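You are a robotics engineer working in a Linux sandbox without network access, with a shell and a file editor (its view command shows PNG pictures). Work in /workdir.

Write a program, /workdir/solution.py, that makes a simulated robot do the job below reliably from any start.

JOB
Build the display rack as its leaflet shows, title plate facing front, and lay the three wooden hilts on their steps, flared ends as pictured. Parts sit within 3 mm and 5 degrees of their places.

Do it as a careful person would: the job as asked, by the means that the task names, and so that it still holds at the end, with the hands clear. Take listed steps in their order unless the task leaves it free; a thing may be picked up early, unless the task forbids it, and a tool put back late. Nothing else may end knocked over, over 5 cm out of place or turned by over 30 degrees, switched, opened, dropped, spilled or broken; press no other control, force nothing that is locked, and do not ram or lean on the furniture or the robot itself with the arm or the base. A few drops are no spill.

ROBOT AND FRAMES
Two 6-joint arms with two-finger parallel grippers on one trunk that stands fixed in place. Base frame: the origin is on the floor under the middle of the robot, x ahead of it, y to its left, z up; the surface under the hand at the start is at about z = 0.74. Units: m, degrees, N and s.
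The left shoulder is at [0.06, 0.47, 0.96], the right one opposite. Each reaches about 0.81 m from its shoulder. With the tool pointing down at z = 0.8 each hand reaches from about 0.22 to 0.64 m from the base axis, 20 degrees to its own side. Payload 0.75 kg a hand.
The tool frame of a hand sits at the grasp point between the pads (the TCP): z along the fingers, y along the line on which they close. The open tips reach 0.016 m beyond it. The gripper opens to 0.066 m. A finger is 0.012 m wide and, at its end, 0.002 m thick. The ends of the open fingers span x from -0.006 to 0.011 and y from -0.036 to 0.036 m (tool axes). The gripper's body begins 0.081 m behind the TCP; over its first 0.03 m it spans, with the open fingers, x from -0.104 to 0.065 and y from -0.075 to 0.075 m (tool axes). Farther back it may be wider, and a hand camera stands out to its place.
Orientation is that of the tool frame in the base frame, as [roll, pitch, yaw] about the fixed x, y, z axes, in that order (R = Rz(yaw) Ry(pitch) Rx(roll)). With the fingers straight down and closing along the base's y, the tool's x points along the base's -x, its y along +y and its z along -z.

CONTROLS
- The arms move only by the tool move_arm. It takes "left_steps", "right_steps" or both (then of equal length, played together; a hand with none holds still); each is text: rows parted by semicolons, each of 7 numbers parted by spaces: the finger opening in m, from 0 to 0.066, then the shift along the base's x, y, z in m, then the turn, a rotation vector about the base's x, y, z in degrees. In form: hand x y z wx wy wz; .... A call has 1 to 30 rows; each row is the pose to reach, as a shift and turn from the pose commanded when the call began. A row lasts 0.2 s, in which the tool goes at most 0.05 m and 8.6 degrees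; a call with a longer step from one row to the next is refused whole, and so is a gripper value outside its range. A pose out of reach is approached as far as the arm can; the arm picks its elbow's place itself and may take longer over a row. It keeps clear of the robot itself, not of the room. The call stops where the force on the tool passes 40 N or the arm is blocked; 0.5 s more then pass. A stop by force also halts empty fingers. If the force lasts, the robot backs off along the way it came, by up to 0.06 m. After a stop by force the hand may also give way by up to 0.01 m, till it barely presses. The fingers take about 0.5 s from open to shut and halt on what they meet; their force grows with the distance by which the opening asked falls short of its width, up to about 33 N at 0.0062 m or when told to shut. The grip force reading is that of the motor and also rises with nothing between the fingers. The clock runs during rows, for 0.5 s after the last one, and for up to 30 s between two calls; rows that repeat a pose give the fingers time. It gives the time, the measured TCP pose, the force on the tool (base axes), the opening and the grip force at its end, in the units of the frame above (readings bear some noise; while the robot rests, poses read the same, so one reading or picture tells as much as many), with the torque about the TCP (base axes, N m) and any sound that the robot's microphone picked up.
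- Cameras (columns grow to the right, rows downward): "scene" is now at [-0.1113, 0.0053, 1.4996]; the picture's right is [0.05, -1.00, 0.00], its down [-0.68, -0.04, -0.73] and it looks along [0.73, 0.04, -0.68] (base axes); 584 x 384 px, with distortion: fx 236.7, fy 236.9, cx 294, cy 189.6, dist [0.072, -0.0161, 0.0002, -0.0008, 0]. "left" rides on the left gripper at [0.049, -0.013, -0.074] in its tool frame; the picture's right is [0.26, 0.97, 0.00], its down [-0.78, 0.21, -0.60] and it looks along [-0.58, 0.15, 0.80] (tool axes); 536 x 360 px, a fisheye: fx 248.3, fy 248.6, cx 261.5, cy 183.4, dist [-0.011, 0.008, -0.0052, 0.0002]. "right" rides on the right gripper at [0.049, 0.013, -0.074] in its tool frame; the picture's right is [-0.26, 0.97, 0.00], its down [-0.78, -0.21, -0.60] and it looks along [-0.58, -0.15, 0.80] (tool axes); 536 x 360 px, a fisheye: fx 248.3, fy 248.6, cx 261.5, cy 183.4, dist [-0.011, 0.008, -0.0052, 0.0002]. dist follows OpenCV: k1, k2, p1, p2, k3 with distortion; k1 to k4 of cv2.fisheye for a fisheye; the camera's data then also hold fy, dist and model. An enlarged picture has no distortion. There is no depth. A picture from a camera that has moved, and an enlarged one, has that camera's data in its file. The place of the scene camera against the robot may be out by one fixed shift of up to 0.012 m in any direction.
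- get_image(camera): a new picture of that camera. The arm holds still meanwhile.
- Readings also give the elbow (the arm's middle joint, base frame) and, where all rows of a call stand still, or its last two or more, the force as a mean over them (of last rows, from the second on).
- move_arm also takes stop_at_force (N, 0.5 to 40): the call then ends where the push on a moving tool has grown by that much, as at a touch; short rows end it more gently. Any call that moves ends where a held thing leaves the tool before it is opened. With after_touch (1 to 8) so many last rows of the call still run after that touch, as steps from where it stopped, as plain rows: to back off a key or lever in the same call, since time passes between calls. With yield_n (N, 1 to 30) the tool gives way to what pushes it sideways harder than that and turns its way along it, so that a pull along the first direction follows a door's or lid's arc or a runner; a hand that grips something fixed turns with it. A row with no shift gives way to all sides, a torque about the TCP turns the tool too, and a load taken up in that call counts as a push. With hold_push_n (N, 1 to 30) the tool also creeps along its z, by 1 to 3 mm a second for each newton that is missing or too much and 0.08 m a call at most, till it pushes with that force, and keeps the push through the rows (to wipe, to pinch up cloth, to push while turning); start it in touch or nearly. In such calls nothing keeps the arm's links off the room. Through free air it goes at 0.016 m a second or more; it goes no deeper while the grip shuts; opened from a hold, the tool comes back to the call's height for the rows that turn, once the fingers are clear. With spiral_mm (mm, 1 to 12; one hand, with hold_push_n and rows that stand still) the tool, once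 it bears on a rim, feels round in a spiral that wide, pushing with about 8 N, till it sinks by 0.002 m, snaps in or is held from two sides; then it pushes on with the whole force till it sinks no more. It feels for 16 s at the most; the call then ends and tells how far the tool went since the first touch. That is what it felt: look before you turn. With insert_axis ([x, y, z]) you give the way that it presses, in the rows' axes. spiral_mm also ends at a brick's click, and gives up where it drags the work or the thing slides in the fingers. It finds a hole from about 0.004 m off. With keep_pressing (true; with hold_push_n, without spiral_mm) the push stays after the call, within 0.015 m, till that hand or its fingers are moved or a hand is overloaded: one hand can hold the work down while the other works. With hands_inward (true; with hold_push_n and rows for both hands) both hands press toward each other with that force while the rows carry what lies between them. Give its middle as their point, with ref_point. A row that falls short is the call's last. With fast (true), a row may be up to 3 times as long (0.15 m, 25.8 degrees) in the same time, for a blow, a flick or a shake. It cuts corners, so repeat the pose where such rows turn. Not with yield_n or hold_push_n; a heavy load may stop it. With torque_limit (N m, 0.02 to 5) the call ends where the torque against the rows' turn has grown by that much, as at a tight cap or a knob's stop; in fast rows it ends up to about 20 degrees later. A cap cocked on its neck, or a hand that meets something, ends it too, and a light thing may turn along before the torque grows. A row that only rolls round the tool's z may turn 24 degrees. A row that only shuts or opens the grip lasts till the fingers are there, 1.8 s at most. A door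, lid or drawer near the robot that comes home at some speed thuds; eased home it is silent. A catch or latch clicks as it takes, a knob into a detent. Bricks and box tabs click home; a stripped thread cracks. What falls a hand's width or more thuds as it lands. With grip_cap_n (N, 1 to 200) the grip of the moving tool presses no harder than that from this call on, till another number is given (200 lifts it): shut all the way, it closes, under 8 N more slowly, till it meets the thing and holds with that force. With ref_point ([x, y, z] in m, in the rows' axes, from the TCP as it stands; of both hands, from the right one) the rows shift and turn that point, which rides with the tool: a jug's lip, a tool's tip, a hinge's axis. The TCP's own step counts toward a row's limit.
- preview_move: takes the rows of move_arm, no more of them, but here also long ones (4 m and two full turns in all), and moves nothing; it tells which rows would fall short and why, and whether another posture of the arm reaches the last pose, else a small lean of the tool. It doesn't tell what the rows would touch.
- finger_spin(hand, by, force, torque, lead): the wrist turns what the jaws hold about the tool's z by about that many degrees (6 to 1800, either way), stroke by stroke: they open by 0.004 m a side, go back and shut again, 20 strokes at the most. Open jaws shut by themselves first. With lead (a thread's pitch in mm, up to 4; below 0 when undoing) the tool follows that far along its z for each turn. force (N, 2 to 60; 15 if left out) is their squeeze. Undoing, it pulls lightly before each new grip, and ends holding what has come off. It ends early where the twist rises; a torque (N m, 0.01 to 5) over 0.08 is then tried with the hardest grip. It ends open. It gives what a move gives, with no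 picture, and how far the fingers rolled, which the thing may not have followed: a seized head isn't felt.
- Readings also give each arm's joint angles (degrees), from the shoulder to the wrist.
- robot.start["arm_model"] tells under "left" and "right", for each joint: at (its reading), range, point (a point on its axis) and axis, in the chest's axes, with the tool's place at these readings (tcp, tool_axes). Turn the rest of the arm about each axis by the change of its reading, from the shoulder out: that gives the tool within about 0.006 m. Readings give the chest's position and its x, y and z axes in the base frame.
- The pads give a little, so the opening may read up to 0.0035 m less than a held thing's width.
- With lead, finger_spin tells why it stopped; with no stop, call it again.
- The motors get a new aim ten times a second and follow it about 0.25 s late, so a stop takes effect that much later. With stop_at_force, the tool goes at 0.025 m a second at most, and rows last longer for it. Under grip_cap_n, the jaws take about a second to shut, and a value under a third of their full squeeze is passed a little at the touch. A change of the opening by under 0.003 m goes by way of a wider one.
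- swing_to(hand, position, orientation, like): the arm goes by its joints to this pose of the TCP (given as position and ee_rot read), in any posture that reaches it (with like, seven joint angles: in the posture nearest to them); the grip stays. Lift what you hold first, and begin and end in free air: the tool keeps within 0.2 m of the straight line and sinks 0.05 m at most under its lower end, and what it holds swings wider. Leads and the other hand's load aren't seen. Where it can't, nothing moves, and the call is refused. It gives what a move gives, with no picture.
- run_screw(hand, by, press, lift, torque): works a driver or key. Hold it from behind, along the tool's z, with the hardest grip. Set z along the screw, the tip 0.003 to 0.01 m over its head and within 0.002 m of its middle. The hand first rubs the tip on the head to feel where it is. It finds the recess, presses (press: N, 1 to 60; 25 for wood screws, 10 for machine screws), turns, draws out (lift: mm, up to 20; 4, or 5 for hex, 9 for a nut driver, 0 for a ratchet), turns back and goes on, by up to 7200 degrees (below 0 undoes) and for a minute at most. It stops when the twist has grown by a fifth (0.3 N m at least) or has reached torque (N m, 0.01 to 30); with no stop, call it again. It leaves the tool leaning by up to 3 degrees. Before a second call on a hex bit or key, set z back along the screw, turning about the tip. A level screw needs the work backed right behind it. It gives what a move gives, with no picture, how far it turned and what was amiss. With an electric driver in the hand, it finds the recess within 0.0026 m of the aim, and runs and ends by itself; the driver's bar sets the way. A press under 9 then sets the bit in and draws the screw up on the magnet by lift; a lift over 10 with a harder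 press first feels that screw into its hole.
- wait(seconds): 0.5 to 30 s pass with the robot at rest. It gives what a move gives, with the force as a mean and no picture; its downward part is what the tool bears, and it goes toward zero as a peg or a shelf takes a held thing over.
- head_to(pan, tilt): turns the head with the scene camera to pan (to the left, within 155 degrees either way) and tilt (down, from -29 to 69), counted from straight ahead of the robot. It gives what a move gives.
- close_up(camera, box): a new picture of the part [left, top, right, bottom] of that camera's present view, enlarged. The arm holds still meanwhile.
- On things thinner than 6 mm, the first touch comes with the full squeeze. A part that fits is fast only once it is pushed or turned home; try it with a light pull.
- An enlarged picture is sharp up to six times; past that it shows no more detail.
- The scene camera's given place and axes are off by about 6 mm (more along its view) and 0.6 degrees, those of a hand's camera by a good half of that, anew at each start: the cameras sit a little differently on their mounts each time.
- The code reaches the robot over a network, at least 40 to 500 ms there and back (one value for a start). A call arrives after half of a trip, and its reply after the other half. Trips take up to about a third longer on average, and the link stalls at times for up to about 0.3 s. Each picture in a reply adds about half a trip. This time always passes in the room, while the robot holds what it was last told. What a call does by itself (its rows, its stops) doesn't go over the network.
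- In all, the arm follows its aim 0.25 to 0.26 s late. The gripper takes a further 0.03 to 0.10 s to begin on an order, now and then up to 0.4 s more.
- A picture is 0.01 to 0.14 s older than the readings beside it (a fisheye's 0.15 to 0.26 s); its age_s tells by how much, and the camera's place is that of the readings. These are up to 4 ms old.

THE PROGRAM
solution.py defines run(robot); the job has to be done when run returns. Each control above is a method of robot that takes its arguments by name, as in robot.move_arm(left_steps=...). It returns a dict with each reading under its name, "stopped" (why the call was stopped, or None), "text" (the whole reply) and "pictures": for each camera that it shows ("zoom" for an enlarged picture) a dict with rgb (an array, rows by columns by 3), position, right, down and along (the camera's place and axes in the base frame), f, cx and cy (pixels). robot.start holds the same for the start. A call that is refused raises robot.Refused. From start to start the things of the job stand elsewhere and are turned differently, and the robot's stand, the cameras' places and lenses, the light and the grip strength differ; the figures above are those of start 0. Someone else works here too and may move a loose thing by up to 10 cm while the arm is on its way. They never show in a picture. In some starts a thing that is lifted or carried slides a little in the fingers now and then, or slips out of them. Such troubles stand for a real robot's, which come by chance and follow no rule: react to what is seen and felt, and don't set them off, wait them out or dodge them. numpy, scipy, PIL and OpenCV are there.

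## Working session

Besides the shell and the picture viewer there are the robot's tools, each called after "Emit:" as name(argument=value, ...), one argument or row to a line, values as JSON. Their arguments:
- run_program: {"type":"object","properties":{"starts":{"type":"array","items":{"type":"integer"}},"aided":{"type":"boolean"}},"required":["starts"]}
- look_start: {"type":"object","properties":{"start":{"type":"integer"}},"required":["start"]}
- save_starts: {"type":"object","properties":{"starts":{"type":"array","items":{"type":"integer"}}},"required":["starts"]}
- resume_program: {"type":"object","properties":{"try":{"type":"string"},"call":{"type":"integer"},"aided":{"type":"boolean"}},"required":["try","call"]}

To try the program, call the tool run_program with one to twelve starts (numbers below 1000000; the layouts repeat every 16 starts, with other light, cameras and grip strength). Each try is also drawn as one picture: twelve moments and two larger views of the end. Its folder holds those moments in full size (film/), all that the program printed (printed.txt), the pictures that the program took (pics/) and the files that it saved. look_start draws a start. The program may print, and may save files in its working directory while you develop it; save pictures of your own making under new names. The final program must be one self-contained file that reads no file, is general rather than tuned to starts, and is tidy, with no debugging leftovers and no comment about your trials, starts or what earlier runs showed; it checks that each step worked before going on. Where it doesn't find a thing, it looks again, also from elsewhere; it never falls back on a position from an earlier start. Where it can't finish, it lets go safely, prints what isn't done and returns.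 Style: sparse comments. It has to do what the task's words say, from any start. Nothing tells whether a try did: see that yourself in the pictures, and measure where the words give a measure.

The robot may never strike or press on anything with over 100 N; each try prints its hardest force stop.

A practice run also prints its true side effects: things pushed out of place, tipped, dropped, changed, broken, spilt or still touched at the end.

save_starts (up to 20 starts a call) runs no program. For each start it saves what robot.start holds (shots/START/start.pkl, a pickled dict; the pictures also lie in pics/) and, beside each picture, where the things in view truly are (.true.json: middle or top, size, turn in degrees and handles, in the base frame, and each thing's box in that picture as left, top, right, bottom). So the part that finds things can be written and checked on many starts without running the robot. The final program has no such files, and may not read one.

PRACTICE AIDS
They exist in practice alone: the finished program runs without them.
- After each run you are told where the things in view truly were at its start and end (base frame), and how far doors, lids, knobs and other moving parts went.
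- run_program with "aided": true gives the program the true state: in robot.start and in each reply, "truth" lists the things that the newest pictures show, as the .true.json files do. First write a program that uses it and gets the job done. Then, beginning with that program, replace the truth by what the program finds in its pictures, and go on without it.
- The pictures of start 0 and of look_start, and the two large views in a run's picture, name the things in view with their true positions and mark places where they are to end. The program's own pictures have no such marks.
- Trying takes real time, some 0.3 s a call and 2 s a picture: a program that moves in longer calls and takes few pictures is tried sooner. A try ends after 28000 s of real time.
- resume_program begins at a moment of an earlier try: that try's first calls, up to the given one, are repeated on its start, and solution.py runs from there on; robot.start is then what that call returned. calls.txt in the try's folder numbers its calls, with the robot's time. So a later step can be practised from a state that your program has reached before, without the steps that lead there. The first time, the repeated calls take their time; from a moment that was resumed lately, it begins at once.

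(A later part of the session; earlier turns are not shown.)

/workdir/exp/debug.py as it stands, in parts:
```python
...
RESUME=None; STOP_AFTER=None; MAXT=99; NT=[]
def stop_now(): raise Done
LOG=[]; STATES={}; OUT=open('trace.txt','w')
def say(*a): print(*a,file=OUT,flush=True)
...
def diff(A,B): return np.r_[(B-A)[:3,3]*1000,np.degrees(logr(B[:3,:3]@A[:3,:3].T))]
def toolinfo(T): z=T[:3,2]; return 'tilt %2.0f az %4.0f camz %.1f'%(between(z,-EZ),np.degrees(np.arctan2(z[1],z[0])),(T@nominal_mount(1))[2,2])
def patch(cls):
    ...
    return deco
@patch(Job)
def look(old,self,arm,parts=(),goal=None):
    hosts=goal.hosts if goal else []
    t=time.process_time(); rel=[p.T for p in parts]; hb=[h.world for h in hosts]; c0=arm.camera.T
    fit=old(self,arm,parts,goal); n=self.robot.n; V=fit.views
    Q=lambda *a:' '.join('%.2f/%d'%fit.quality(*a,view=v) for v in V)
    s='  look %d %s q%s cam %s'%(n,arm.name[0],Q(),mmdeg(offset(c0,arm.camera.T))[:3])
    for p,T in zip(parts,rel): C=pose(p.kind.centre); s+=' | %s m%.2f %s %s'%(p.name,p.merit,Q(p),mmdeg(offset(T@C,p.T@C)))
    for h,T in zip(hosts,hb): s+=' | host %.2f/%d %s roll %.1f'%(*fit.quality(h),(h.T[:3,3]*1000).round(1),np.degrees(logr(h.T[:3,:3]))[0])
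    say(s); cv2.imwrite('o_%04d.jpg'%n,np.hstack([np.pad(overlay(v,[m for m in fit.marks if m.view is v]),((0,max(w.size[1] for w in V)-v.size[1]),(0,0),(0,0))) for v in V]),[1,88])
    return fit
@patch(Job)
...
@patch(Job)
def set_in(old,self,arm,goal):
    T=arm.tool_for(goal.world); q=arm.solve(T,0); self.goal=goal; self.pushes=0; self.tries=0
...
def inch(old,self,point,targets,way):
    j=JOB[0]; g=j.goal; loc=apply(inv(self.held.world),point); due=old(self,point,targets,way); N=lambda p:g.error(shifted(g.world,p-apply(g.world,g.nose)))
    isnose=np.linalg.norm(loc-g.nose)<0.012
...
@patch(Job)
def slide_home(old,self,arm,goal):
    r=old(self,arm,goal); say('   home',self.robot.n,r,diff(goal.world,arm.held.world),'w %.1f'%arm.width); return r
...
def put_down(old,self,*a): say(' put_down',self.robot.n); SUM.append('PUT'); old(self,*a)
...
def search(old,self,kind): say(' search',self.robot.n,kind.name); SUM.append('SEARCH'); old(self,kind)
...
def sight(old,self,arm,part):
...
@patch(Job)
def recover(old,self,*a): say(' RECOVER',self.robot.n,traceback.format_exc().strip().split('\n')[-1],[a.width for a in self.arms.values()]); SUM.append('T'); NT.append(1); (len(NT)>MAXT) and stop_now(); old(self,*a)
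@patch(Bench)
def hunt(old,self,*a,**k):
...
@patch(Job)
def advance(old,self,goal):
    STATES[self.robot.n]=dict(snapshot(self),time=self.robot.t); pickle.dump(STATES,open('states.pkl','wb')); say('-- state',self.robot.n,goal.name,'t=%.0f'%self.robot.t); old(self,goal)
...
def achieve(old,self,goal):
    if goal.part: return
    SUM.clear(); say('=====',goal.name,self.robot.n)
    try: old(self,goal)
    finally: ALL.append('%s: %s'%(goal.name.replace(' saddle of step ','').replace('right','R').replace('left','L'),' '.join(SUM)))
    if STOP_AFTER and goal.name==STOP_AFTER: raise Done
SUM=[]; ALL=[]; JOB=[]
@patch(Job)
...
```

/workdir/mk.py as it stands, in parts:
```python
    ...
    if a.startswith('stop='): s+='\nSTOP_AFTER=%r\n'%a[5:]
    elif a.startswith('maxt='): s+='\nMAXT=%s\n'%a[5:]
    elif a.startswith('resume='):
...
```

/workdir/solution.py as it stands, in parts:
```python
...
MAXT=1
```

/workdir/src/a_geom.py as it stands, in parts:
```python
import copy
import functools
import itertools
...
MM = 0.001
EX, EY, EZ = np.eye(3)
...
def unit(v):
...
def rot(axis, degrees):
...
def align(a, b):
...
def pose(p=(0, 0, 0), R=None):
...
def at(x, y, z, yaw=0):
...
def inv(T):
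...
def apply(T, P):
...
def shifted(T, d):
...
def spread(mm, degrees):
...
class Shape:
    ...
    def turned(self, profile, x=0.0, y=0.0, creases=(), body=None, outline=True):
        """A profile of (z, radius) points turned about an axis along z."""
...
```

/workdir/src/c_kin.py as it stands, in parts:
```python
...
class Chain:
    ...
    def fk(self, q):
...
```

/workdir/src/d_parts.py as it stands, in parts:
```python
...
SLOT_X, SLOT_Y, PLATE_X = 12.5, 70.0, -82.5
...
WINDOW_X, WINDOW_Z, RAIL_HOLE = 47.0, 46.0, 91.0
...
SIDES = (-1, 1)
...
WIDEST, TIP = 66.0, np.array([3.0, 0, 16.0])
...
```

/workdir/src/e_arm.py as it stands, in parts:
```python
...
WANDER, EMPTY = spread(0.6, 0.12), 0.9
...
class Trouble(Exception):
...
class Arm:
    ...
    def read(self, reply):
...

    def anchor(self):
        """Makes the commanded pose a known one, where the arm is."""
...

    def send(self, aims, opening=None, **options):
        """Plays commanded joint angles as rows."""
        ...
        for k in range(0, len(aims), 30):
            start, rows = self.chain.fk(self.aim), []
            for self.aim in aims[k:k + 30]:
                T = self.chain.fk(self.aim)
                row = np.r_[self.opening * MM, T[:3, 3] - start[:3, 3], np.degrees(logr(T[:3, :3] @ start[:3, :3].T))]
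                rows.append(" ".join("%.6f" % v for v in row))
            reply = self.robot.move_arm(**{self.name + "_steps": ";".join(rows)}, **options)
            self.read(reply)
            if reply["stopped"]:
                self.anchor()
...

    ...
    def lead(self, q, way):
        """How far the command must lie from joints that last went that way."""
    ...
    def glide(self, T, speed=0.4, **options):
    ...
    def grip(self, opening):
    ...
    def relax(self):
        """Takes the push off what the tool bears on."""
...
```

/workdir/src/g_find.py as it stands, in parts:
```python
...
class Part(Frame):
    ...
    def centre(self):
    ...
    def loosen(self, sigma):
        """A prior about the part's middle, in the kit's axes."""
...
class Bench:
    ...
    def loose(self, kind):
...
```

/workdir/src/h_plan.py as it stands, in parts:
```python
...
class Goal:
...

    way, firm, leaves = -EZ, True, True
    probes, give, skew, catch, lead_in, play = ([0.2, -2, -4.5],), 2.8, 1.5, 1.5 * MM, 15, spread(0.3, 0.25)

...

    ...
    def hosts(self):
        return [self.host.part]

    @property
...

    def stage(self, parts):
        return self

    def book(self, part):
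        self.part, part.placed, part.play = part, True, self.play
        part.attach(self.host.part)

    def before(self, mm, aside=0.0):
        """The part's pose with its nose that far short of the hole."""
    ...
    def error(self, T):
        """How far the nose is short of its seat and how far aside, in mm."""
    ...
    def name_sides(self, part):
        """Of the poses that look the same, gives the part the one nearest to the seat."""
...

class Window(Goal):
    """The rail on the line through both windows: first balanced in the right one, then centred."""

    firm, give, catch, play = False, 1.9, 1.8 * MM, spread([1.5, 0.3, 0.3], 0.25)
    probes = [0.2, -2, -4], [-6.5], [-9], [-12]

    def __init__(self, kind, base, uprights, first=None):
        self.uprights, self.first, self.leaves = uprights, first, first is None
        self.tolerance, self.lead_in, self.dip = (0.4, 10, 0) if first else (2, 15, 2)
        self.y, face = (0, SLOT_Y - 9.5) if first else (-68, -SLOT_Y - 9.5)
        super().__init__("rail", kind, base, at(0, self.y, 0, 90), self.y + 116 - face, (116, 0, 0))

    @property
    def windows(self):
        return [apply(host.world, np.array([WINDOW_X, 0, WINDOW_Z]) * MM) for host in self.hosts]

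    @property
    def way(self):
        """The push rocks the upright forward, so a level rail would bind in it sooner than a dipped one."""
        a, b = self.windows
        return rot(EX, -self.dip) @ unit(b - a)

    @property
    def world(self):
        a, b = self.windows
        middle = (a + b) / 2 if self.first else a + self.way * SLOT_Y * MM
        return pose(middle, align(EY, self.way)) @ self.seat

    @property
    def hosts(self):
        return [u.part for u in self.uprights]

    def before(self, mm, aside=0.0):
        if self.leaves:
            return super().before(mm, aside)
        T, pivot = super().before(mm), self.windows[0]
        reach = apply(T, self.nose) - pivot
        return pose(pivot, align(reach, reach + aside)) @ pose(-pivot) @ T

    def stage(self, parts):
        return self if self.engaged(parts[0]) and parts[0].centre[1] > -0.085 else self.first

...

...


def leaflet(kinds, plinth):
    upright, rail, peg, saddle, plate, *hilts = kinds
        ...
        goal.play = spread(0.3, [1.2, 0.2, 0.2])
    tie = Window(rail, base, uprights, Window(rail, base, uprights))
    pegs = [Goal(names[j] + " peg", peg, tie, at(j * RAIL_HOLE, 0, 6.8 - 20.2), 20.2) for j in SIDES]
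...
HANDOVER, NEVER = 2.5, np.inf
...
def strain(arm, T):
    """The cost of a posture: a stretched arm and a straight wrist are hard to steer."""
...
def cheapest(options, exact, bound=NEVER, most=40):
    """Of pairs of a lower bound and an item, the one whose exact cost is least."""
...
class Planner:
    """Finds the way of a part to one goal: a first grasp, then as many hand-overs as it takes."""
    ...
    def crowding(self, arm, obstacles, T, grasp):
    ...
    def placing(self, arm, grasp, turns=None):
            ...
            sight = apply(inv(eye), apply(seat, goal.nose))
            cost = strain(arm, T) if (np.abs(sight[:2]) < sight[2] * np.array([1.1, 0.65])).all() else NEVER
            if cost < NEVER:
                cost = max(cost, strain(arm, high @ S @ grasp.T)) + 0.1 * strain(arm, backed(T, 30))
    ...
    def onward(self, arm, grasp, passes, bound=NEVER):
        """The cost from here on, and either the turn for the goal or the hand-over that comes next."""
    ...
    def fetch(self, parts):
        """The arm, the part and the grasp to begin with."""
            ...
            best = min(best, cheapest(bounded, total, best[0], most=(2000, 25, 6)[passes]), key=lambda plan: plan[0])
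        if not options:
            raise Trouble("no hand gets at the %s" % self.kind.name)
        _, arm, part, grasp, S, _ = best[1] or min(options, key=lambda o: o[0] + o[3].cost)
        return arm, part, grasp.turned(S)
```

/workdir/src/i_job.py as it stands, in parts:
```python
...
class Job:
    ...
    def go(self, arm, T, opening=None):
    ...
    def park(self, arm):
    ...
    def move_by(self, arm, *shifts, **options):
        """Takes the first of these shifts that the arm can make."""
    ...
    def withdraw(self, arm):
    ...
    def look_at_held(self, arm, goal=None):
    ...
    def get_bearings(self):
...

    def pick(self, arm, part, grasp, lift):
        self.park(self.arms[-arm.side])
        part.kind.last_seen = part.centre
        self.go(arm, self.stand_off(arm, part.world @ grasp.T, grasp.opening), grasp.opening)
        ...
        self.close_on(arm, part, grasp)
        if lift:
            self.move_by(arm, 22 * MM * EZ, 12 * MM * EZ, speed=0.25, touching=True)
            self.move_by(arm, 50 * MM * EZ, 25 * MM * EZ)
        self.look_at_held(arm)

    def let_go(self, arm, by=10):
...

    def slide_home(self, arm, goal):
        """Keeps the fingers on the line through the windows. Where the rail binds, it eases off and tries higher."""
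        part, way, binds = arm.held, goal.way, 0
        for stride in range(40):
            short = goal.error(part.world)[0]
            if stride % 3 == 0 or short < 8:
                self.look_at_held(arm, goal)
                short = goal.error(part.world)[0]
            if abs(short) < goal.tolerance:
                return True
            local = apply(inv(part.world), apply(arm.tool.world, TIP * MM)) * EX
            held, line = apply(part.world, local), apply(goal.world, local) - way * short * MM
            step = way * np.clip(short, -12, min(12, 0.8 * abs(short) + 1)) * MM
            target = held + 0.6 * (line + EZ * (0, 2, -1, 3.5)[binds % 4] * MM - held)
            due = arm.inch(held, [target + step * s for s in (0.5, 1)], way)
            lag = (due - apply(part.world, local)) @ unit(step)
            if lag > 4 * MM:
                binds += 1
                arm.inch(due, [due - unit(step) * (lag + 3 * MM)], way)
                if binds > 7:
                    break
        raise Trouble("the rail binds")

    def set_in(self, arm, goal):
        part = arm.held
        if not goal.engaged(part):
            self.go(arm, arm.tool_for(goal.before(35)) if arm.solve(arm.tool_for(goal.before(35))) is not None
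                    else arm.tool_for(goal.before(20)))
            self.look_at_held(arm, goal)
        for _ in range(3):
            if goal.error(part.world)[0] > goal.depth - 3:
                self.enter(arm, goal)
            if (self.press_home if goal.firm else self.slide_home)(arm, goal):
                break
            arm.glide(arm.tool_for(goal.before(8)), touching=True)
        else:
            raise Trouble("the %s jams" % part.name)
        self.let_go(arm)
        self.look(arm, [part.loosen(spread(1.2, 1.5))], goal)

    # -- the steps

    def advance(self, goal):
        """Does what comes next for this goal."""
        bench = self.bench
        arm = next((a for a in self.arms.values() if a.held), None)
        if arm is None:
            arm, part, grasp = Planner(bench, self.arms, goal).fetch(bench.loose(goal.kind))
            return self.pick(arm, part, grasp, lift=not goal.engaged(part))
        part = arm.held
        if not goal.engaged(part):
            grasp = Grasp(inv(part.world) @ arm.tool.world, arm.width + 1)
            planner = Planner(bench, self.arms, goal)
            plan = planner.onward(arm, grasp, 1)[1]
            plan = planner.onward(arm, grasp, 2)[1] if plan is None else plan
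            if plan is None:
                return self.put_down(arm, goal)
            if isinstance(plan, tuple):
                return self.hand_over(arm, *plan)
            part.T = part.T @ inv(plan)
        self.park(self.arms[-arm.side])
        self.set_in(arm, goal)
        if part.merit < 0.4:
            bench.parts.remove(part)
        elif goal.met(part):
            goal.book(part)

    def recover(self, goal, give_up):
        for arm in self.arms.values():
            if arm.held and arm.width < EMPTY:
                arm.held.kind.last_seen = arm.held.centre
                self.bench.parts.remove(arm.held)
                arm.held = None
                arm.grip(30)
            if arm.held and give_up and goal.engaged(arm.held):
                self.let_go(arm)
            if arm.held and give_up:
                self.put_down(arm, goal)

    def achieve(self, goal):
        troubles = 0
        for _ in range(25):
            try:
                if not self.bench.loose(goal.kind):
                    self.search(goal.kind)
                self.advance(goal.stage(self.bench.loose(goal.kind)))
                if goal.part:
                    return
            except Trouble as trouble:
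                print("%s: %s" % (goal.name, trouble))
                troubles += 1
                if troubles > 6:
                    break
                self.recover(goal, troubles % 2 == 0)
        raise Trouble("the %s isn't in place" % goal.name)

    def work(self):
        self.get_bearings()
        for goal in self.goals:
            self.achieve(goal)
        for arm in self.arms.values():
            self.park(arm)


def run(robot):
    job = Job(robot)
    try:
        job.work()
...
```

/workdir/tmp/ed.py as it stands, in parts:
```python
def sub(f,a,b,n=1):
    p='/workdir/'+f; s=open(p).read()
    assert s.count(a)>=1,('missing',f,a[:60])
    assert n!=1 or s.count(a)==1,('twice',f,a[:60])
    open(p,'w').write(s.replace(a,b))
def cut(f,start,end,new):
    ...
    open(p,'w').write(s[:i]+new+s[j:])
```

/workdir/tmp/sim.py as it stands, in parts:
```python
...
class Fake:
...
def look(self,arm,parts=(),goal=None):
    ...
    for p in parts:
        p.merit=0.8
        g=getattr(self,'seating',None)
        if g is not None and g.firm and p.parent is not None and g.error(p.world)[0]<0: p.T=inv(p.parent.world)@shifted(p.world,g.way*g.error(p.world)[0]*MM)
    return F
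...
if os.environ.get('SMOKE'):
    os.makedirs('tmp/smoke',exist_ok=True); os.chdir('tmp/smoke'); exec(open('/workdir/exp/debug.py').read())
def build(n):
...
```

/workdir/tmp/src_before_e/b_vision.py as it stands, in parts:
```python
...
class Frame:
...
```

```bash
cd /workdir; cp -r src tmp/src_before_f; cat > tmp/e.py <<'EOF'
from ed import *
H='src/h_plan.py'; J='src/i_job.py'; A='src/e_arm.py'
sub(H,'''    def stage(self, parts):
        return self

''','''    def stage(self, parts):
        return self

    def bars(self, T):
        """Whether a tool that ends up there would have had to pass through something."""
        return False

''')
cut(H,'class Window(Goal):','def leaflet(','''class Window(Goal):
    """The rail, balanced in the right window. The push rocks the upright, so it binds less if it dips."""

    firm, give, catch, tolerance, dip = False, 1.9, 1.8 * MM, 2, 2
    y, face, probes = -68, -SLOT_Y - 9.5, ([0.2, -2, -4], [-6.5], [-9], [-12])

    def __init__(self, kind, uprights):
        super().__init__("rail", kind, None, at(0, self.y, 0, 90), self.y + 116 - self.face, (116, 0, 0))
        self.uprights = uprights

    @property
    def hosts(self):
        return [u.part for u in self.uprights]

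    @property
    def windows(self):
        return [apply(host.world, np.array([WINDOW_X, 0, WINDOW_Z]) * MM) for host in self.hosts]

    @property
    def way(self):
        a, b = self.windows
        return rot(EX, -self.dip) @ unit(b - a)

    @property
    def world(self):
        a, way = self.windows[0], self.way
        middle = np.mean([apply(host.world, WINDOW_X * MM * EX) for host in self.hosts], axis=0)
        return pose(a + way * (middle - a)[1], align(EY, way)) @ self.seat

    def bars(self, T):
        return apply(T, TIP * MM)[1] > self.windows[0][1]

    def ends(self, part):
        return sorted(apply(part.world, np.outer(SIDES, self.nose)), key=lambda p: p[1])

    def threads(self, part, window, slack):
        """Whether the rail's nose is past the rim of this window."""
        a, b = self.ends(part)
        return a[1] < window[1] < b[1] + 6.5 * MM and np.linalg.norm(np.cross(window - a, unit(b - a))) < slack

    def engaged(self, part):
        return self.threads(part, self.windows[0], 12 * MM)

    def met(self, part):
        return False


class Bridge(Window):
    """The rail with its nose in the left window. On the way there it swivels in the right one."""

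    leaves, lead_in, tolerance, dip = False, 10, 3.5, 0
    y, face, probes = -46.5, SLOT_Y - 9.5, Window.probes[:3]

    def before(self, mm, aside=0.0):
        T, pivot = super().before(mm), self.windows[0]
        reach = apply(T, self.nose) - pivot
        return pose(pivot, align(reach, reach + aside)) @ pose(-pivot) @ T


class Tie(Bridge):
    """The rail, centred in both windows."""

    y, play = 0, spread([1.5, 0.3, 0.3], 0.25)

    def stage(self, parts):
        if not self.engaged(parts[0]) or parts[0].centre[1] < -0.085:
            return Window(self.kind, self.uprights)
        return self if self.threads(parts[0], self.windows[1], 3.5 * MM) else Bridge(self.kind, self.uprights)

    def short(self, part):
        return (self.world[:3, 3] - part.centre) @ self.way

    def met(self, part):
        return self.stage([part]) is self and abs(self.short(part)) < 0.7 * MM

    def book(self, part):
        self.name_sides(part)
        super().book(part)


''')
sub(H,"        part.attach(self.host.part)\n","        part.attach(self.hosts[0])\n")
sub(H,"    tie = Window(rail, base, uprights, Window(rail, base, uprights))","    tie = Tie(rail, uprights)")
sub(H,"            cost = strain(arm, T) if (np.abs(sight[:2]) < sight[2] * np.array([1.1, 0.65])).all() else NEVER\n",
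"""            in_view = (np.abs(sight[:2]) < sight[2] * np.array([1.1, 0.65])).all()
            cost = strain(arm, T) if in_view and not goal.bars(T) else NEVER
""")
sub(H,'''        if not options:
            raise Trouble("no hand gets at the %s" % self.kind.name)
        _, arm, part, grasp, S, _ = best[1] or min(options, key=lambda o: o[0] + o[3].cost)
        return arm, part, grasp.turned(S)
''','''        last_resort = min((o for o in options if not o[5]), key=lambda o: o[0] + o[3].cost, default=None)
        if not (best[1] or last_resort):
            raise Trouble("no hand gets at the %s" % self.kind.name)
        _, arm, part, grasp, S, _ = best[1] or last_resort
        return arm, part, grasp.turned(S)

    def prod(self, end, way, travel):
        """An arm, the turn of its tool and the corner of its shut fingertips with which to push this point along."""
        corners, options = np.array([(x, y, TIP[2]) for x in (7.9, -1.8) for y in (-1.8, 1.8)]) * MM, []
        for arm, tilt, swing, roll in itertools.product(self.arms.values(), (35, 50, 65), (-30, 0, 30), range(0, 360, 30)):
            R = align(EZ, rot(EZ, swing) @ rot(np.cross(way, EZ), tilt) @ -EZ) @ rot(EZ, roll)
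            tip = max(corners, key=lambda p: R @ p @ way)
            poses = [pose(end + way * s - R @ tip, R) for s in (-0.02, travel)]
            cost = max(strain(arm, T) for T in poses) + 3 * max((poses[0] @ arm.mount)[2, 2] + 0.5, 0)
            options.append((cost + (swing / 60) ** 2 + max(arm.side * way[1], 0), (arm, R, tip, poses)))

        def exact(low, option, _):
            arm, R, tip, poses = option
            return low + sum(self.crowding(arm, self.scene, T, Grasp(T, -8)) for T in poses), (arm, R, tip)

        found = cheapest([o for o in options if o[0] < NEVER], exact)[1]
        if found is None:
            raise Trouble("no hand gets at the end of the %s" % self.kind.name)
        return found
''')
cut(J,'    def slide_home(','    def set_in(','''    def slide_home(self, arm, goal):
        """Keeps the fingers on the line through the windows. Where the rail binds, it eases off and tries higher."""
        part, way, binds, fresh = arm.held, goal.way, 0, 0
        for _ in range(30):
            if fresh <= 0 or goal.error(part.world)[0] < 8:
                self.look_at_held(arm, goal)
                fresh = 3
            short = goal.error(part.world)[0]
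            if abs(short) < goal.tolerance:
                return True
            local = apply(inv(part.world), apply(arm.tool.world, TIP * MM)) * EX
            held, line = apply(part.world, local), apply(goal.world, local) - way * short * MM
            step = way * np.clip(short, -12, 12) * MM
            target = held + 0.6 * (line + EZ * (0, 2, -1, 3.5)[binds] * MM - held)
            due = arm.inch(held, [target + step * s for s in (0.5, 1)], way)
            fresh -= 1
            if (due - apply(part.world, local)) @ unit(step) > 4 * MM:
                binds, fresh = binds + 1, 0
                arm.relax()
                self.move_by(arm, -3 * MM * unit(step), speed=0.15, touching=True)
                if binds > 3:
                    break
        raise Trouble("the rail binds")

    def nudge(self, goal, part):
        """Pushes the rail along with shut fingertips: held fast, it would bind between the two windows."""
        sign, extra = np.sign(goal.short(part)), 0.0
        way = goal.way * sign

        def end():
            return goal.ends(part)[int(sign < 0)]

        def touching(point):
            return pose(point - R @ tip, R)

        arm, R, tip = Planner(self.bench, self.arms, goal).prod(end(), way, abs(goal.short(part)))
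        self.park(self.arms[-arm.side])
        self.go(arm, touching(end() - 20 * MM * way), 0)
        self.look(arm, [part.loosen(spread(1, 0.5))], goal)
        arm.glide(touching(end() - 6 * MM * way))
        self.look(arm, [part.loosen(spread(1, 0.5))], goal)
        for _ in range(12):
            rest = sign * goal.short(part)
            if rest < 0.5 * MM or goal.stage([part]) is not goal:
                break
            step = min(rest - 2.5 * MM, 12 * MM) if rest > 5 * MM else rest - 0.2 * MM
            target = end() + way * (step + extra)
            arm.glide(touching(target - 2 * MM * way), 0.12, touching=True)
            if rest < 5 * MM:
                for share in (0.6, 1):
                    point = apply(arm.tool.world, tip)
                    arm.inch(point, [point + share * way * (way @ (target - point))], way)
            reached = apply(arm.tool.world, tip)
            part.T = shifted(part.T, way * max(way @ (reached - end()) - extra, 0))
            arm.glide(touching(reached - 5 * MM * way), 0.15, touching=True)
            self.look(arm, [part.loosen(spread([0.5, 2, 0.5], 0.4))], goal)
            extra = np.clip(way @ (reached - end()), -2 * MM, 3 * MM)
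        self.withdraw(arm)

''')
cut(J,'    def advance(','    def recover(','''    def advance(self, goal):
        """Does what comes next for this goal."""
        arm, parts = next((a for a in self.arms.values() if a.held), None), self.bench.loose(goal.kind)
        if isinstance(goal, Tie):
            part = parts[0]
            self.let_go(arm) if arm else self.nudge(goal, part)
        elif arm is None:
            arm, part, grasp = Planner(self.bench, self.arms, goal).fetch(parts)
            return self.pick(arm, part, grasp, goal)
        else:
            part = arm.held
            if not goal.engaged(part) and not self.ready(arm, goal):
                return
            self.park(self.arms[-arm.side])
            self.set_in(arm, goal)
        if part.merit < 0.4:
            self.bench.parts.remove(part)
        elif goal.met(part):
            goal.book(part)

    def ready(self, arm, goal):
        """Whether the grasp will do for the goal. If not, the part changes hands or is laid down."""
        part, planner = arm.held, Planner(self.bench, self.arms, goal)
        grasp = Grasp(inv(part.world) @ arm.tool.world, arm.width + 1)
        plan = planner.onward(arm, grasp, 1)[1]
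        plan = planner.onward(arm, grasp, 2)[1] if plan is None else plan
        if plan is None:
            self.put_down(arm, goal)
        elif isinstance(plan, tuple):
            self.hand_over(arm, *plan)
        else:
            part.T = part.T @ inv(plan)
            return True

''')
sub(J,'''    def pick(self, arm, part, grasp, lift):
        self.park(self.arms[-arm.side])
''','''    def pick(self, arm, part, grasp, goal):
        engaged = goal.engaged(part)
        self.park(self.arms[-arm.side])
''')
sub(J,'''        if lift:
            self.move_by(arm, 22''','''        if not engaged:
            self.move_by(arm, 22''')
sub(J,'''            self.move_by(arm, 50 * MM * EZ, 25 * MM * EZ)
        self.look_at_held(arm)
''','''            self.move_by(arm, 50 * MM * EZ, 25 * MM * EZ)
        self.look_at_held(arm, goal if engaged else None)
''')
cut(J,'    def recover(',None,'''    def recover(self, goal, give_up):
        """Forgets a part that has slipped out. Giving up, the hand parts with what it holds."""
        for arm in self.arms.values():
            if arm.held and arm.width < EMPTY:
                arm.held.kind.last_seen = arm.held.centre
                self.bench.parts.remove(arm.held)
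                arm.held = None
                arm.grip(30)
            if arm.held and give_up:
                self.let_go(arm) if goal.engaged(arm.held) else self.put_down(arm, goal)

    def achieve(self, goal):
        troubles, shaken = 0, False
        for _ in range(25):
            try:
                if shaken:
                    self.recover(goal, troubles % 2 == 0)
                    shaken = False
                if not self.bench.loose(goal.kind):
                    self.search(goal.kind)
                self.advance(goal.stage(self.bench.loose(goal.kind)))
                if goal.part:
                    return
            except Trouble as trouble:
                print("%s: %s" % (goal.name, trouble))
                troubles, shaken = troubles + 1, True
                if troubles > 6:
                    break
        raise Trouble("the %s isn't in place" % goal.name)

    def work(self):
        self.get_bearings()
        for goal in self.goals:
            self.achieve(goal)

    def retire(self):
        """Lays down whatever is still held and takes the hands away."""
        for goal in [g for g in self.goals if g.part is None][:1] * 2:
            with contextlib.suppress(Trouble):
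                self.recover(goal, True)
        for arm in self.arms.values():
            with contextlib.suppress(Trouble):
                if arm.held:
                    self.let_go(arm)
                self.park(arm)


def run(robot):
    job = Job(robot)
    try:
        job.work()
        print("The rack is built.")
    except Trouble as trouble:
        print("Stopped, since %s. Not done: %s." % (trouble, ", ".join(g.name for g in job.goals if g.part is None)))
    job.retire()
''')
sub('src/a_geom.py','import copy\n','import contextlib\nimport copy\n')
sub(A,'''            start, rows = self.chain.fk(self.aim), []
            for self.aim in aims[k:k + 30]:
                T = self.chain.fk(self.aim)
''','''            start, rows, batch = self.chain.fk(self.aim), [], aims[k:k + 30]
            for T in map(self.chain.fk, batch):
''')
sub(A,'''            reply = self.robot.move_arm(**{self.name + "_steps": ";".join(rows)}, **options)
            self.read(reply)
''','''            reply = self.call(self.robot.move_arm, **{self.name + "_steps": ";".join(rows)}, **options)
            self.aim = batch[-1]
''')
cut(A,'    def anchor(','    def send(','''    def call(self, control, **arguments):
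        try:
            reply = control(**arguments)
        except self.robot.Refused as refusal:
            raise Trouble("the %s arm refuses: %s" % (self.name, refusal))
        self.read(reply)
        return reply

    def anchor(self):
        """Makes the commanded pose a known one, where the arm is."""
        self.way = np.zeros(6)
        self.aim = np.clip(self.q + self.lead(self.q, self.way), self.chain.low + 0.002, self.chain.high - 0.002)
        T = self.chain.fk(self.aim)
        turn = Rotation.from_matrix(T[:3, :3]).as_euler("xyz", degrees=True)
        self.call(self.robot.swing_to, hand=self.name, position=T[:3, 3].tolist(), orientation=turn.tolist(),
                  like=np.degrees(np.insert(self.aim, 2, 0)).tolist())

''')
D='exp/debug.py'
sub(D,'''    j=JOB[0]; g=j.goal; loc=apply''','''    if self.held is None:
        loc=apply(inv(self.tool.world),point); due=old(self,point,targets,way); say('   prod inch',JOB[0].robot.n,'want %.2f got %s'%((targets[-1]-point)@way*1000,((apply(self.tool.world,loc)-point)*1000).round(2))); return due
    j=JOB[0]; g=j.goal; loc=apply''')
sub(D,'''@patch(Job)
def hand_over(''','''@patch(Job)
def nudge(old,self,goal,part):
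    say(' nudge',self.robot.n,'short %.1f'%(goal.short(part)*1000)); SUM.append('N'); self.watch=(goal,part)
    try: old(self,goal,part)
    finally: self.watch=None
    say('   result',diff(goal.world,part.world))
@patch(Planner)
def prod(old,self,*a):
    r=old(self,*a); say('   prod',r[0].name,toolinfo(pose(R=r[1]))); return r
@patch(Job)
def hand_over(''')
sub(D,'''    say(s); cv2''','''    if getattr(self,'watch',None): s+=' SHORT %.2f'%(self.watch[0].short(self.watch[1])*1000)
    say(s); cv2''')
cut(D,'@patch(Job)\ndef recover(','@patch(Bench)','''@patch(Trouble)
def __init__(old,self,*a):
    old(self,*a)
    if JOB: say(' TROUBLE',JOB[0].robot.n,a[0][:100],[round(x.width,1) for x in JOB[0].arms.values()]); SUM.append('T'); NT.append(1)
@patch(Job)
def recover(old,self,*a): (len(NT)>MAXT) and stop_now(); old(self,*a)
''')
EOF
./py tmp/e.py; grep -n "def nudge\|nudge(" src/a_geom.py; grep -n "def attach" -A6 src/b_vision.py; grep -n "def at(" -A4 src/a_geom.py;  grep -n "def shifted" -A4 src/a_geom.py; sed -n 1,74p src/c_kin.py
```

```text
71:def nudge(T, d):
20:    def attach(self, parent):
21-        self.T = self.world if parent is None else inv(parent.world) @ self.world
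22-        self.parent = parent
23-
24-    def expect(self, sigma, T=None):
25-        if T is not None:
26-            self.T = T
55:def at(x, y, z, yaw=0):
56-    return pose(np.array([x, y, z]) * MM, rot(EZ, yaw))
57-
58-
59-def inv(T):
67:def shifted(T, d):
68-    return pose(T[:3, 3] + d, T[:3, :3])
69-
70-
71-def nudge(T, d):


# ---------------------------------------------------------------- kinematics

JOINTS = [0, 1, 3, 4, 5, 6]
UPPER_ARM, FOREARM, HAND = np.array([0.05955, 0, 0.3]), 0.3, 0.1997


def rz(a):
    c, s = np.cos(a), np.sin(a)
    return np.array([[c, -s, 0], [s, c, 0], [0, 0, 1]])


def ry(a):
    c, s = np.cos(a), np.sin(a)
    return np.array([[c, 0, s], [0, 1, 0], [-s, 0, c]])


class Chain:
    """One arm; joint angles in radians, without the dummy third joint."""

    def __init__(self, model, chest):
        self.shoulder = np.array(chest) + model["point"][1]
        self.way = np.sign(model["axis"][0][2])
        self.low, self.high = np.radians(np.array(model["range"])[JOINTS]).T

    def links(self, q):
        base = rz(self.way * q[0])
        upper, fore = base @ ry(q[1]), base @ ry(q[1] + q[2])
        elbow = self.shoulder + upper @ UPPER_ARM
        wrist = elbow + fore[:, 2] * FOREARM
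        rolled = fore @ rz(self.way * q[3])
        tool = rolled @ ry(q[4]) @ rz(self.way * q[5])
        axes = np.array([self.way * EZ, base[:, 1], base[:, 1], self.way * fore[:, 2], rolled[:, 1],
                         self.way * tool[:, 2]])
        points = np.array([self.shoulder, self.shoulder, elbow, wrist, wrist, wrist])
        return pose(wrist + tool[:, 2] * HAND, tool), axes, points

    def fk(self, q):
        return self.links(q)[0]

    def jacobian(self, q):
        """Motion of the tool in its own axes by the joints."""
        T, axes, points = self.links(q)
        return np.vstack([(np.cross(axes, T[:3, 3] - points) @ T[:3, :3]).T, (axes @ T[:3, :3]).T])

    def solutions(self, T, margin=0.0):
        d = T[:3, 3] - T[:3, 2] * HAND - self.shoulder
        upper, reach = np.linalg.norm(UPPER_ARM), np.linalg.norm(d)
        c = (reach ** 2 - upper ** 2 - FOREARM ** 2) / (2 * upper * FOREARM)
        if abs(c) > 1:
            return []
        bend, crank = np.arccos(c), np.arctan2(UPPER_ARM[0], UPPER_ARM[2])
        waist = np.arctan2(d[1], d[0])
        lean = np.arctan2(np.hypot(d[0], d[1]), d[2]) - np.arctan2(FOREARM * np.sin(bend), upper + FOREARM * c)
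        M = (rz(waist) @ ry(lean + bend)).T @ T[:3, :3]
        found = []
        for s in (1, -1):
            q = np.array([self.way * waist, lean - crank, bend + crank, self.way * np.arctan2(s * M[1, 2], s * M[0, 2]),
                          s * np.arccos(np.clip(M[2, 2], -1, 1)), self.way * np.arctan2(s * M[2, 1], -s * M[2, 0])])
            if (q > self.low + margin).all() and (q < self.high - margin).all():
                found.append(q)
        return found

    def from_reading(self, angles, T):
        """The joint angles, sharpened by the finer reading of the tool's place."""
        q = np.radians(np.array(angles)[JOINTS])
        w = np.r_[np.full(3, 1 / (0.1 * MM)), np.full(3, 1 / np.radians(0.1))]
        A = np.vstack([self.jacobian(q) * w[:, None], np.eye(6) / np.radians(0.1)])
        return q + np.linalg.lstsq(A, np.r_[offset(self.fk(q), T) * w, np.zeros(6)], rcond=None)[0]


def read_pose(reply, side):
    return pose(reply[side + "_position"], Rotation.from_euler("xyz", reply[side + "_ee_rot"], degrees=True).as_matrix())
```

```bash
cd /workdir; cat > tmp/e.py <<'EOF'
from ed import *
H='src/h_plan.py'; J='src/i_job.py'; A='src/e_arm.py'; D='exp/debug.py'
sub(H,"        part.attach(self.hosts[0])\n","        part.attach(self.host.part)\n")
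sub(H,'''    def __init__(self, kind, uprights):
        super().__init__("rail", kind, None,''','''    def __init__(self, kind, base, uprights):
        super().__init__("rail", kind, base,''')
sub(H,"Window(self.kind, self.uprights)","Window(self.kind, self.host, self.uprights)")
sub(H,"Bridge(self.kind, self.uprights)","Bridge(self.kind, self.host, self.uprights)")
sub(H,"Tie(rail, uprights)","Tie(rail, base, uprights)")
sub(H,"        return [self.host.part]\n","        return [self.host.part] + [u.part for u in self.host.uprights]\n")
sub(H,"    way, firm, leaves = -EZ, True, True\n","    way, firm, leaves, uprights = -EZ, True, True, ()\n")
sub(J,"def nudge(self","def push_home(self"); sub(J,"self.nudge(","self.push_home(")
sub(D,"def nudge(old","def push_home(old")
sub(D,"def stop_now(): raise Done","class Skip(BaseException): pass\ndef stop_now(): NT.clear(); raise Skip")
sub(D,'''    SUM.clear(); say('=====',goal.name,self.robot.n)
    try: old(self,goal)
''','''    if goal.host.part is None or any(u.part is None for u in goal.uprights) or goal.name in SKIP: return
    SUM.clear(); NT.clear(); say('=====',goal.name,self.robot.n)
    try: old(self,goal)
    except (Skip,Trouble):
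        SUM.append('FAILED'); FAILS.append(1)
        try: self.recover(goal,True)
        except (Skip,Trouble): raise Done
        if len(FAILS)>2: raise Done
''')
sub(D,"SUM=[]; ALL=[]; JOB=[]","SUM=[]; ALL=[]; JOB=[]; FAILS=[]; SKIP=()")
sub('mk.py',"    elif a.startswith('maxt=')","    elif a.startswith('skip='): s+='\\nSKIP=%r\\n'%a[5:].split(',')\n    elif a.startswith('maxt=')")
sub('tmp/sim.py','''        p.merit=0.8
''','''        p.merit=0.8
        if getattr(p,'placed',0): continue
''')
EOF
./py tmp/e.py; (time STOP=rail ./py tmp/sim.py 0 2 3 5 6 11) 2>&1 | cut -c1-330 | grep -v upright
```

```text
== layout 0
rail              8.3s 112 R[tilt 30 az   58 camz -0.4 w24 p[28  0  0]] -> tilt 28 az   90 camz -0.4 bend 0.71 wrist 1.04 room 10.3 R[tilt 28 az   90 camz -0.4 w24 p[-60   0   0]] -> tilt 30 az   90 camz -0.4 bend 0.80 wrist 0.99 room 19.0
sim 187.89999999999995 calls 107 looks 39
== layout 2
rail              8.2s 113 R[tilt 15 az   90 camz -0.6 w24 p[28  0  0]] -> tilt 13 az   90 camz -0.6 bend 1.34 wrist 0.93 room 5.2 R[tilt  2 az  -90 camz -0.8 w24 p[-60   0   0]] -> tilt  0 az   90 camz -0.8 bend 1.22 wrist 1.09 room 4.2
sim 241.69999999999985 calls 123 looks 43
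== layout 3
rail             10.0s 109 R[tilt 45 az   86 camz -0.2 w24 p[-78   0   0]] -> tilt 43 az   90 camz -0.2 bend 0.48 wrist 1.19 room 30.0 R[tilt 43 az   90 camz -0.2 w24 p[-104    0    0]] -> tilt 45 az   90 camz -0.2 bend 0.53 wrist 1.17 room 30.0
sim 234.6999999999998 calls 121 looks 43
== layout 5
rail              8.7s 115 R[tilt 15 az   90 camz -0.6 w24 p[28  0  0]] -> tilt 13 az   90 camz -0.6 bend 1.10 wrist 1.04 room 5.8 R[tilt 28 az   89 camz -0.4 w24 p[-42   0   0]] -> tilt 30 az   90 camz -0.4 bend 1.24 wrist 0.91 room 3.8
sim 247.29999999999984 calls 124 looks 43
== layout 6
rail              8.4s 111 R[tilt 30 az   90 camz -0.4 w24 p[28  0  0]] -> tilt 28 az   90 camz -0.4 bend 1.01 wrist 0.88 room 10.1 R[tilt 28 az   90 camz -0.4 w24 p[-42   0   0]] -> tilt 30 az   90 camz -0.4 bend 1.01 wrist 0.86 room 3.0
sim 196.49999999999991 calls 109 looks 39
== layout 11
rail              7.4s 112 R[tilt 30 az   63 camz -0.4 w24 p[-104    0    0]] -> tilt 28 az   90 camz -0.4 bend 0.69 wrist 1.12 room 30.0 R[tilt 43 az   90 camz -0.2 w24 p[-60   0   0]] -> tilt 45 az   90 camz -0.2 bend 0.64 wrist 1.00 room 17.9
sim 198.49999999999991 calls 109 looks 39

real	1m42.564s
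user	1m32.794s
sys	0m0.350s
```

```bash
cd /workdir; cat > tmp/e.py <<'EOF'
from ed import *
H='src/h_plan.py'
sub(H,"        return apply(T, TIP * MM)[1] > self.windows[0][1]\n","        return apply(T, TIP * MM)[1] > self.windows[0][1] - 22 * MM\n")
EOF
./py tmp/e.py; (time SMOKE=1 ./py tmp/sim.py 0) 2>&1 | cut -c1-250; sed -n '/push\|nudge/,/right peg/p' tmp/smoke/trace.txt | cut -c1-60,230-330 | head -40
```

```text
== layout 0
right upright     9.7s  33 L[tilt 30 az    0 camz -0.4 w19 p[ 8  0 37]] -> tilt 30 az   -0 camz -0.4 bend 0.65 wrist 1.05 room 30.0
left upright      5.3s  32 L[tilt 15 az    0 camz -0.6 w19 p[ 8  0 37]] -> tilt 15 az   -0 camz -0.6 bend 1.19 wrist 0.90 room 30.0
rail             13.2s 113 R[tilt 30 az   58 camz -0.4 w24 p[28  0  0]] -> tilt 28 az   90 camz -0.4 bend 0.71 wrist 1.04 room 10.3 R[tilt 28 az   90 camz -0.4 w24 p[-60   0   0]] -> tilt 30 az   90 camz -0.4 bend 0.80 wrist 0.99 room 19.0
right peg        16.0s  94 L[tilt 45 az   72 camz -1.0 w15 p[ 0  1 52]] R[tilt 71 az   29 camz -0.3 w11 p[ 0 -1 36]] -> tilt 60 az   90 camz -0.9 bend 1.07 wrist 0.90 room 5.7
left peg          7.6s  46 L[tilt 45 az   92 camz -1.0 w11 p[ 0  1 36]] -> tilt 45 az  -90 camz -1.0 bend 1.28 wrist 0.93 room 5.0
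right saddle 3    8.1s  42 L[tilt  1 az  -92 camz -0.8 w16 p[-14   0   7]] -> tilt 30 az    0 camz -1.0 bend 0.43 wrist 1.22 room 3.1
right saddle 2    6.6s  32 L[tilt 45 az   20 camz -1.0 w16 p[-1  0  5]] -> tilt 45 az   -0 camz -1.0 bend 0.91 wrist 0.94 room 3.1
right saddle 1    5.9s  33 L[tilt 48 az   -7 camz -1.0 w16 p[1 0 5]] -> tilt 45 az   -0 camz -1.0 bend 1.06 wrist 0.92 room 3.0
left saddle 3     5.0s  41 L[tilt 15 az -121 camz -0.9 w42 p[ 0  0 10]] -> tilt 15 az  -89 camz -0.9 bend 0.86 wrist 1.21 room 5.6
left saddle 2     4.3s  39 L[tilt 15 az   92 camz -0.9 w16 p[0 0 5]] -> tilt 15 az    0 camz -0.9 bend 1.23 wrist 0.93 room 3.0
left saddle 1     4.4s  32 L[tilt 30 az    5 camz -1.0 w16 p[-14   0   7]] -> tilt 30 az   -0 camz -1.0 bend 1.63 wrist 0.64 room 3.3
title plate       4.2s  39 L[tilt  0 az   99 camz -0.8 w3 p[ 0  0 20]] -> tilt  0 az   -7 camz -0.8 bend 1.11 wrist 1.08 room 9.5
cream hilt        5.7s  41 R[tilt 30 az   90 camz -1.0 w33 p[ 5  0 -6]] -> tilt 33 az   66 camz -0.9 bend 1.01 wrist 0.57 room 12.6
red hilt          8.0s  33 R[tilt 30 az   90 camz -1.0 w33 p[ 5  0 -6]] -> tilt 33 az   66 camz -0.9 bend 0.74 wrist 0.76 room 12.6
brown hilt        6.6s  34 R[tilt 45 az   90 camz -1.0 w33 p[ 4  0 -7]] -> tilt 47 az   75 camz -0.9 bend 0.65 wrist 0.73 room 8.9
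sim 693.2000000000004 calls <function Wrap.__getattr__.<locals>.f at 0x7efc1eb87a60> looks <function Wrap.__getattr__.<locals>.f at 0x7efc1ea0fc40>

real	1m52.460s
user	1m49.436s
sys	0m0.654s
 nudge 96 short 46.5
   prod right tilt 50 az   90 camz -0.8
  look 98 r q0.20/174 0.11/817 cam [0. 0. 0.] | rail m0.80 0
  look 99 r q0.20/174 0.11/817 cam [0. 0. 0.] | rail m0.80 0
  look 101 r q0.20/174 0.11/817 cam [0. 0. 0.] | rail m0.80 
  look 103 r q0.20/174 0.11/817 cam [0. 0. 0.] | rail m0.80 
  look 105 r q0.20/174 0.11/817 cam [0. 0. 0.] | rail m0.80 
  look 107 r q0.20/174 0.11/817 cam [0. 0. 0.] | rail m0.80 
  look 109 r q0.20/174 0.11/817 cam [0. 0. 0.] | rail m0.80 
   prod inch 111 want 1.05 got [0.   1.05 0.  ]
   prod inch 112 want 0.70 got [-0.   0.7  0. ]
  look 113 r q0.20/174 0.11/817 cam [0. 0. 0.] | rail m0.80 
   result [-0.5  -0.2  -0.01 -0.01 -0.01  0.05]
===== right peg 114
```

```bash
cd /workdir; ./py mk.py maxt=1
```

```text
(no output)
```

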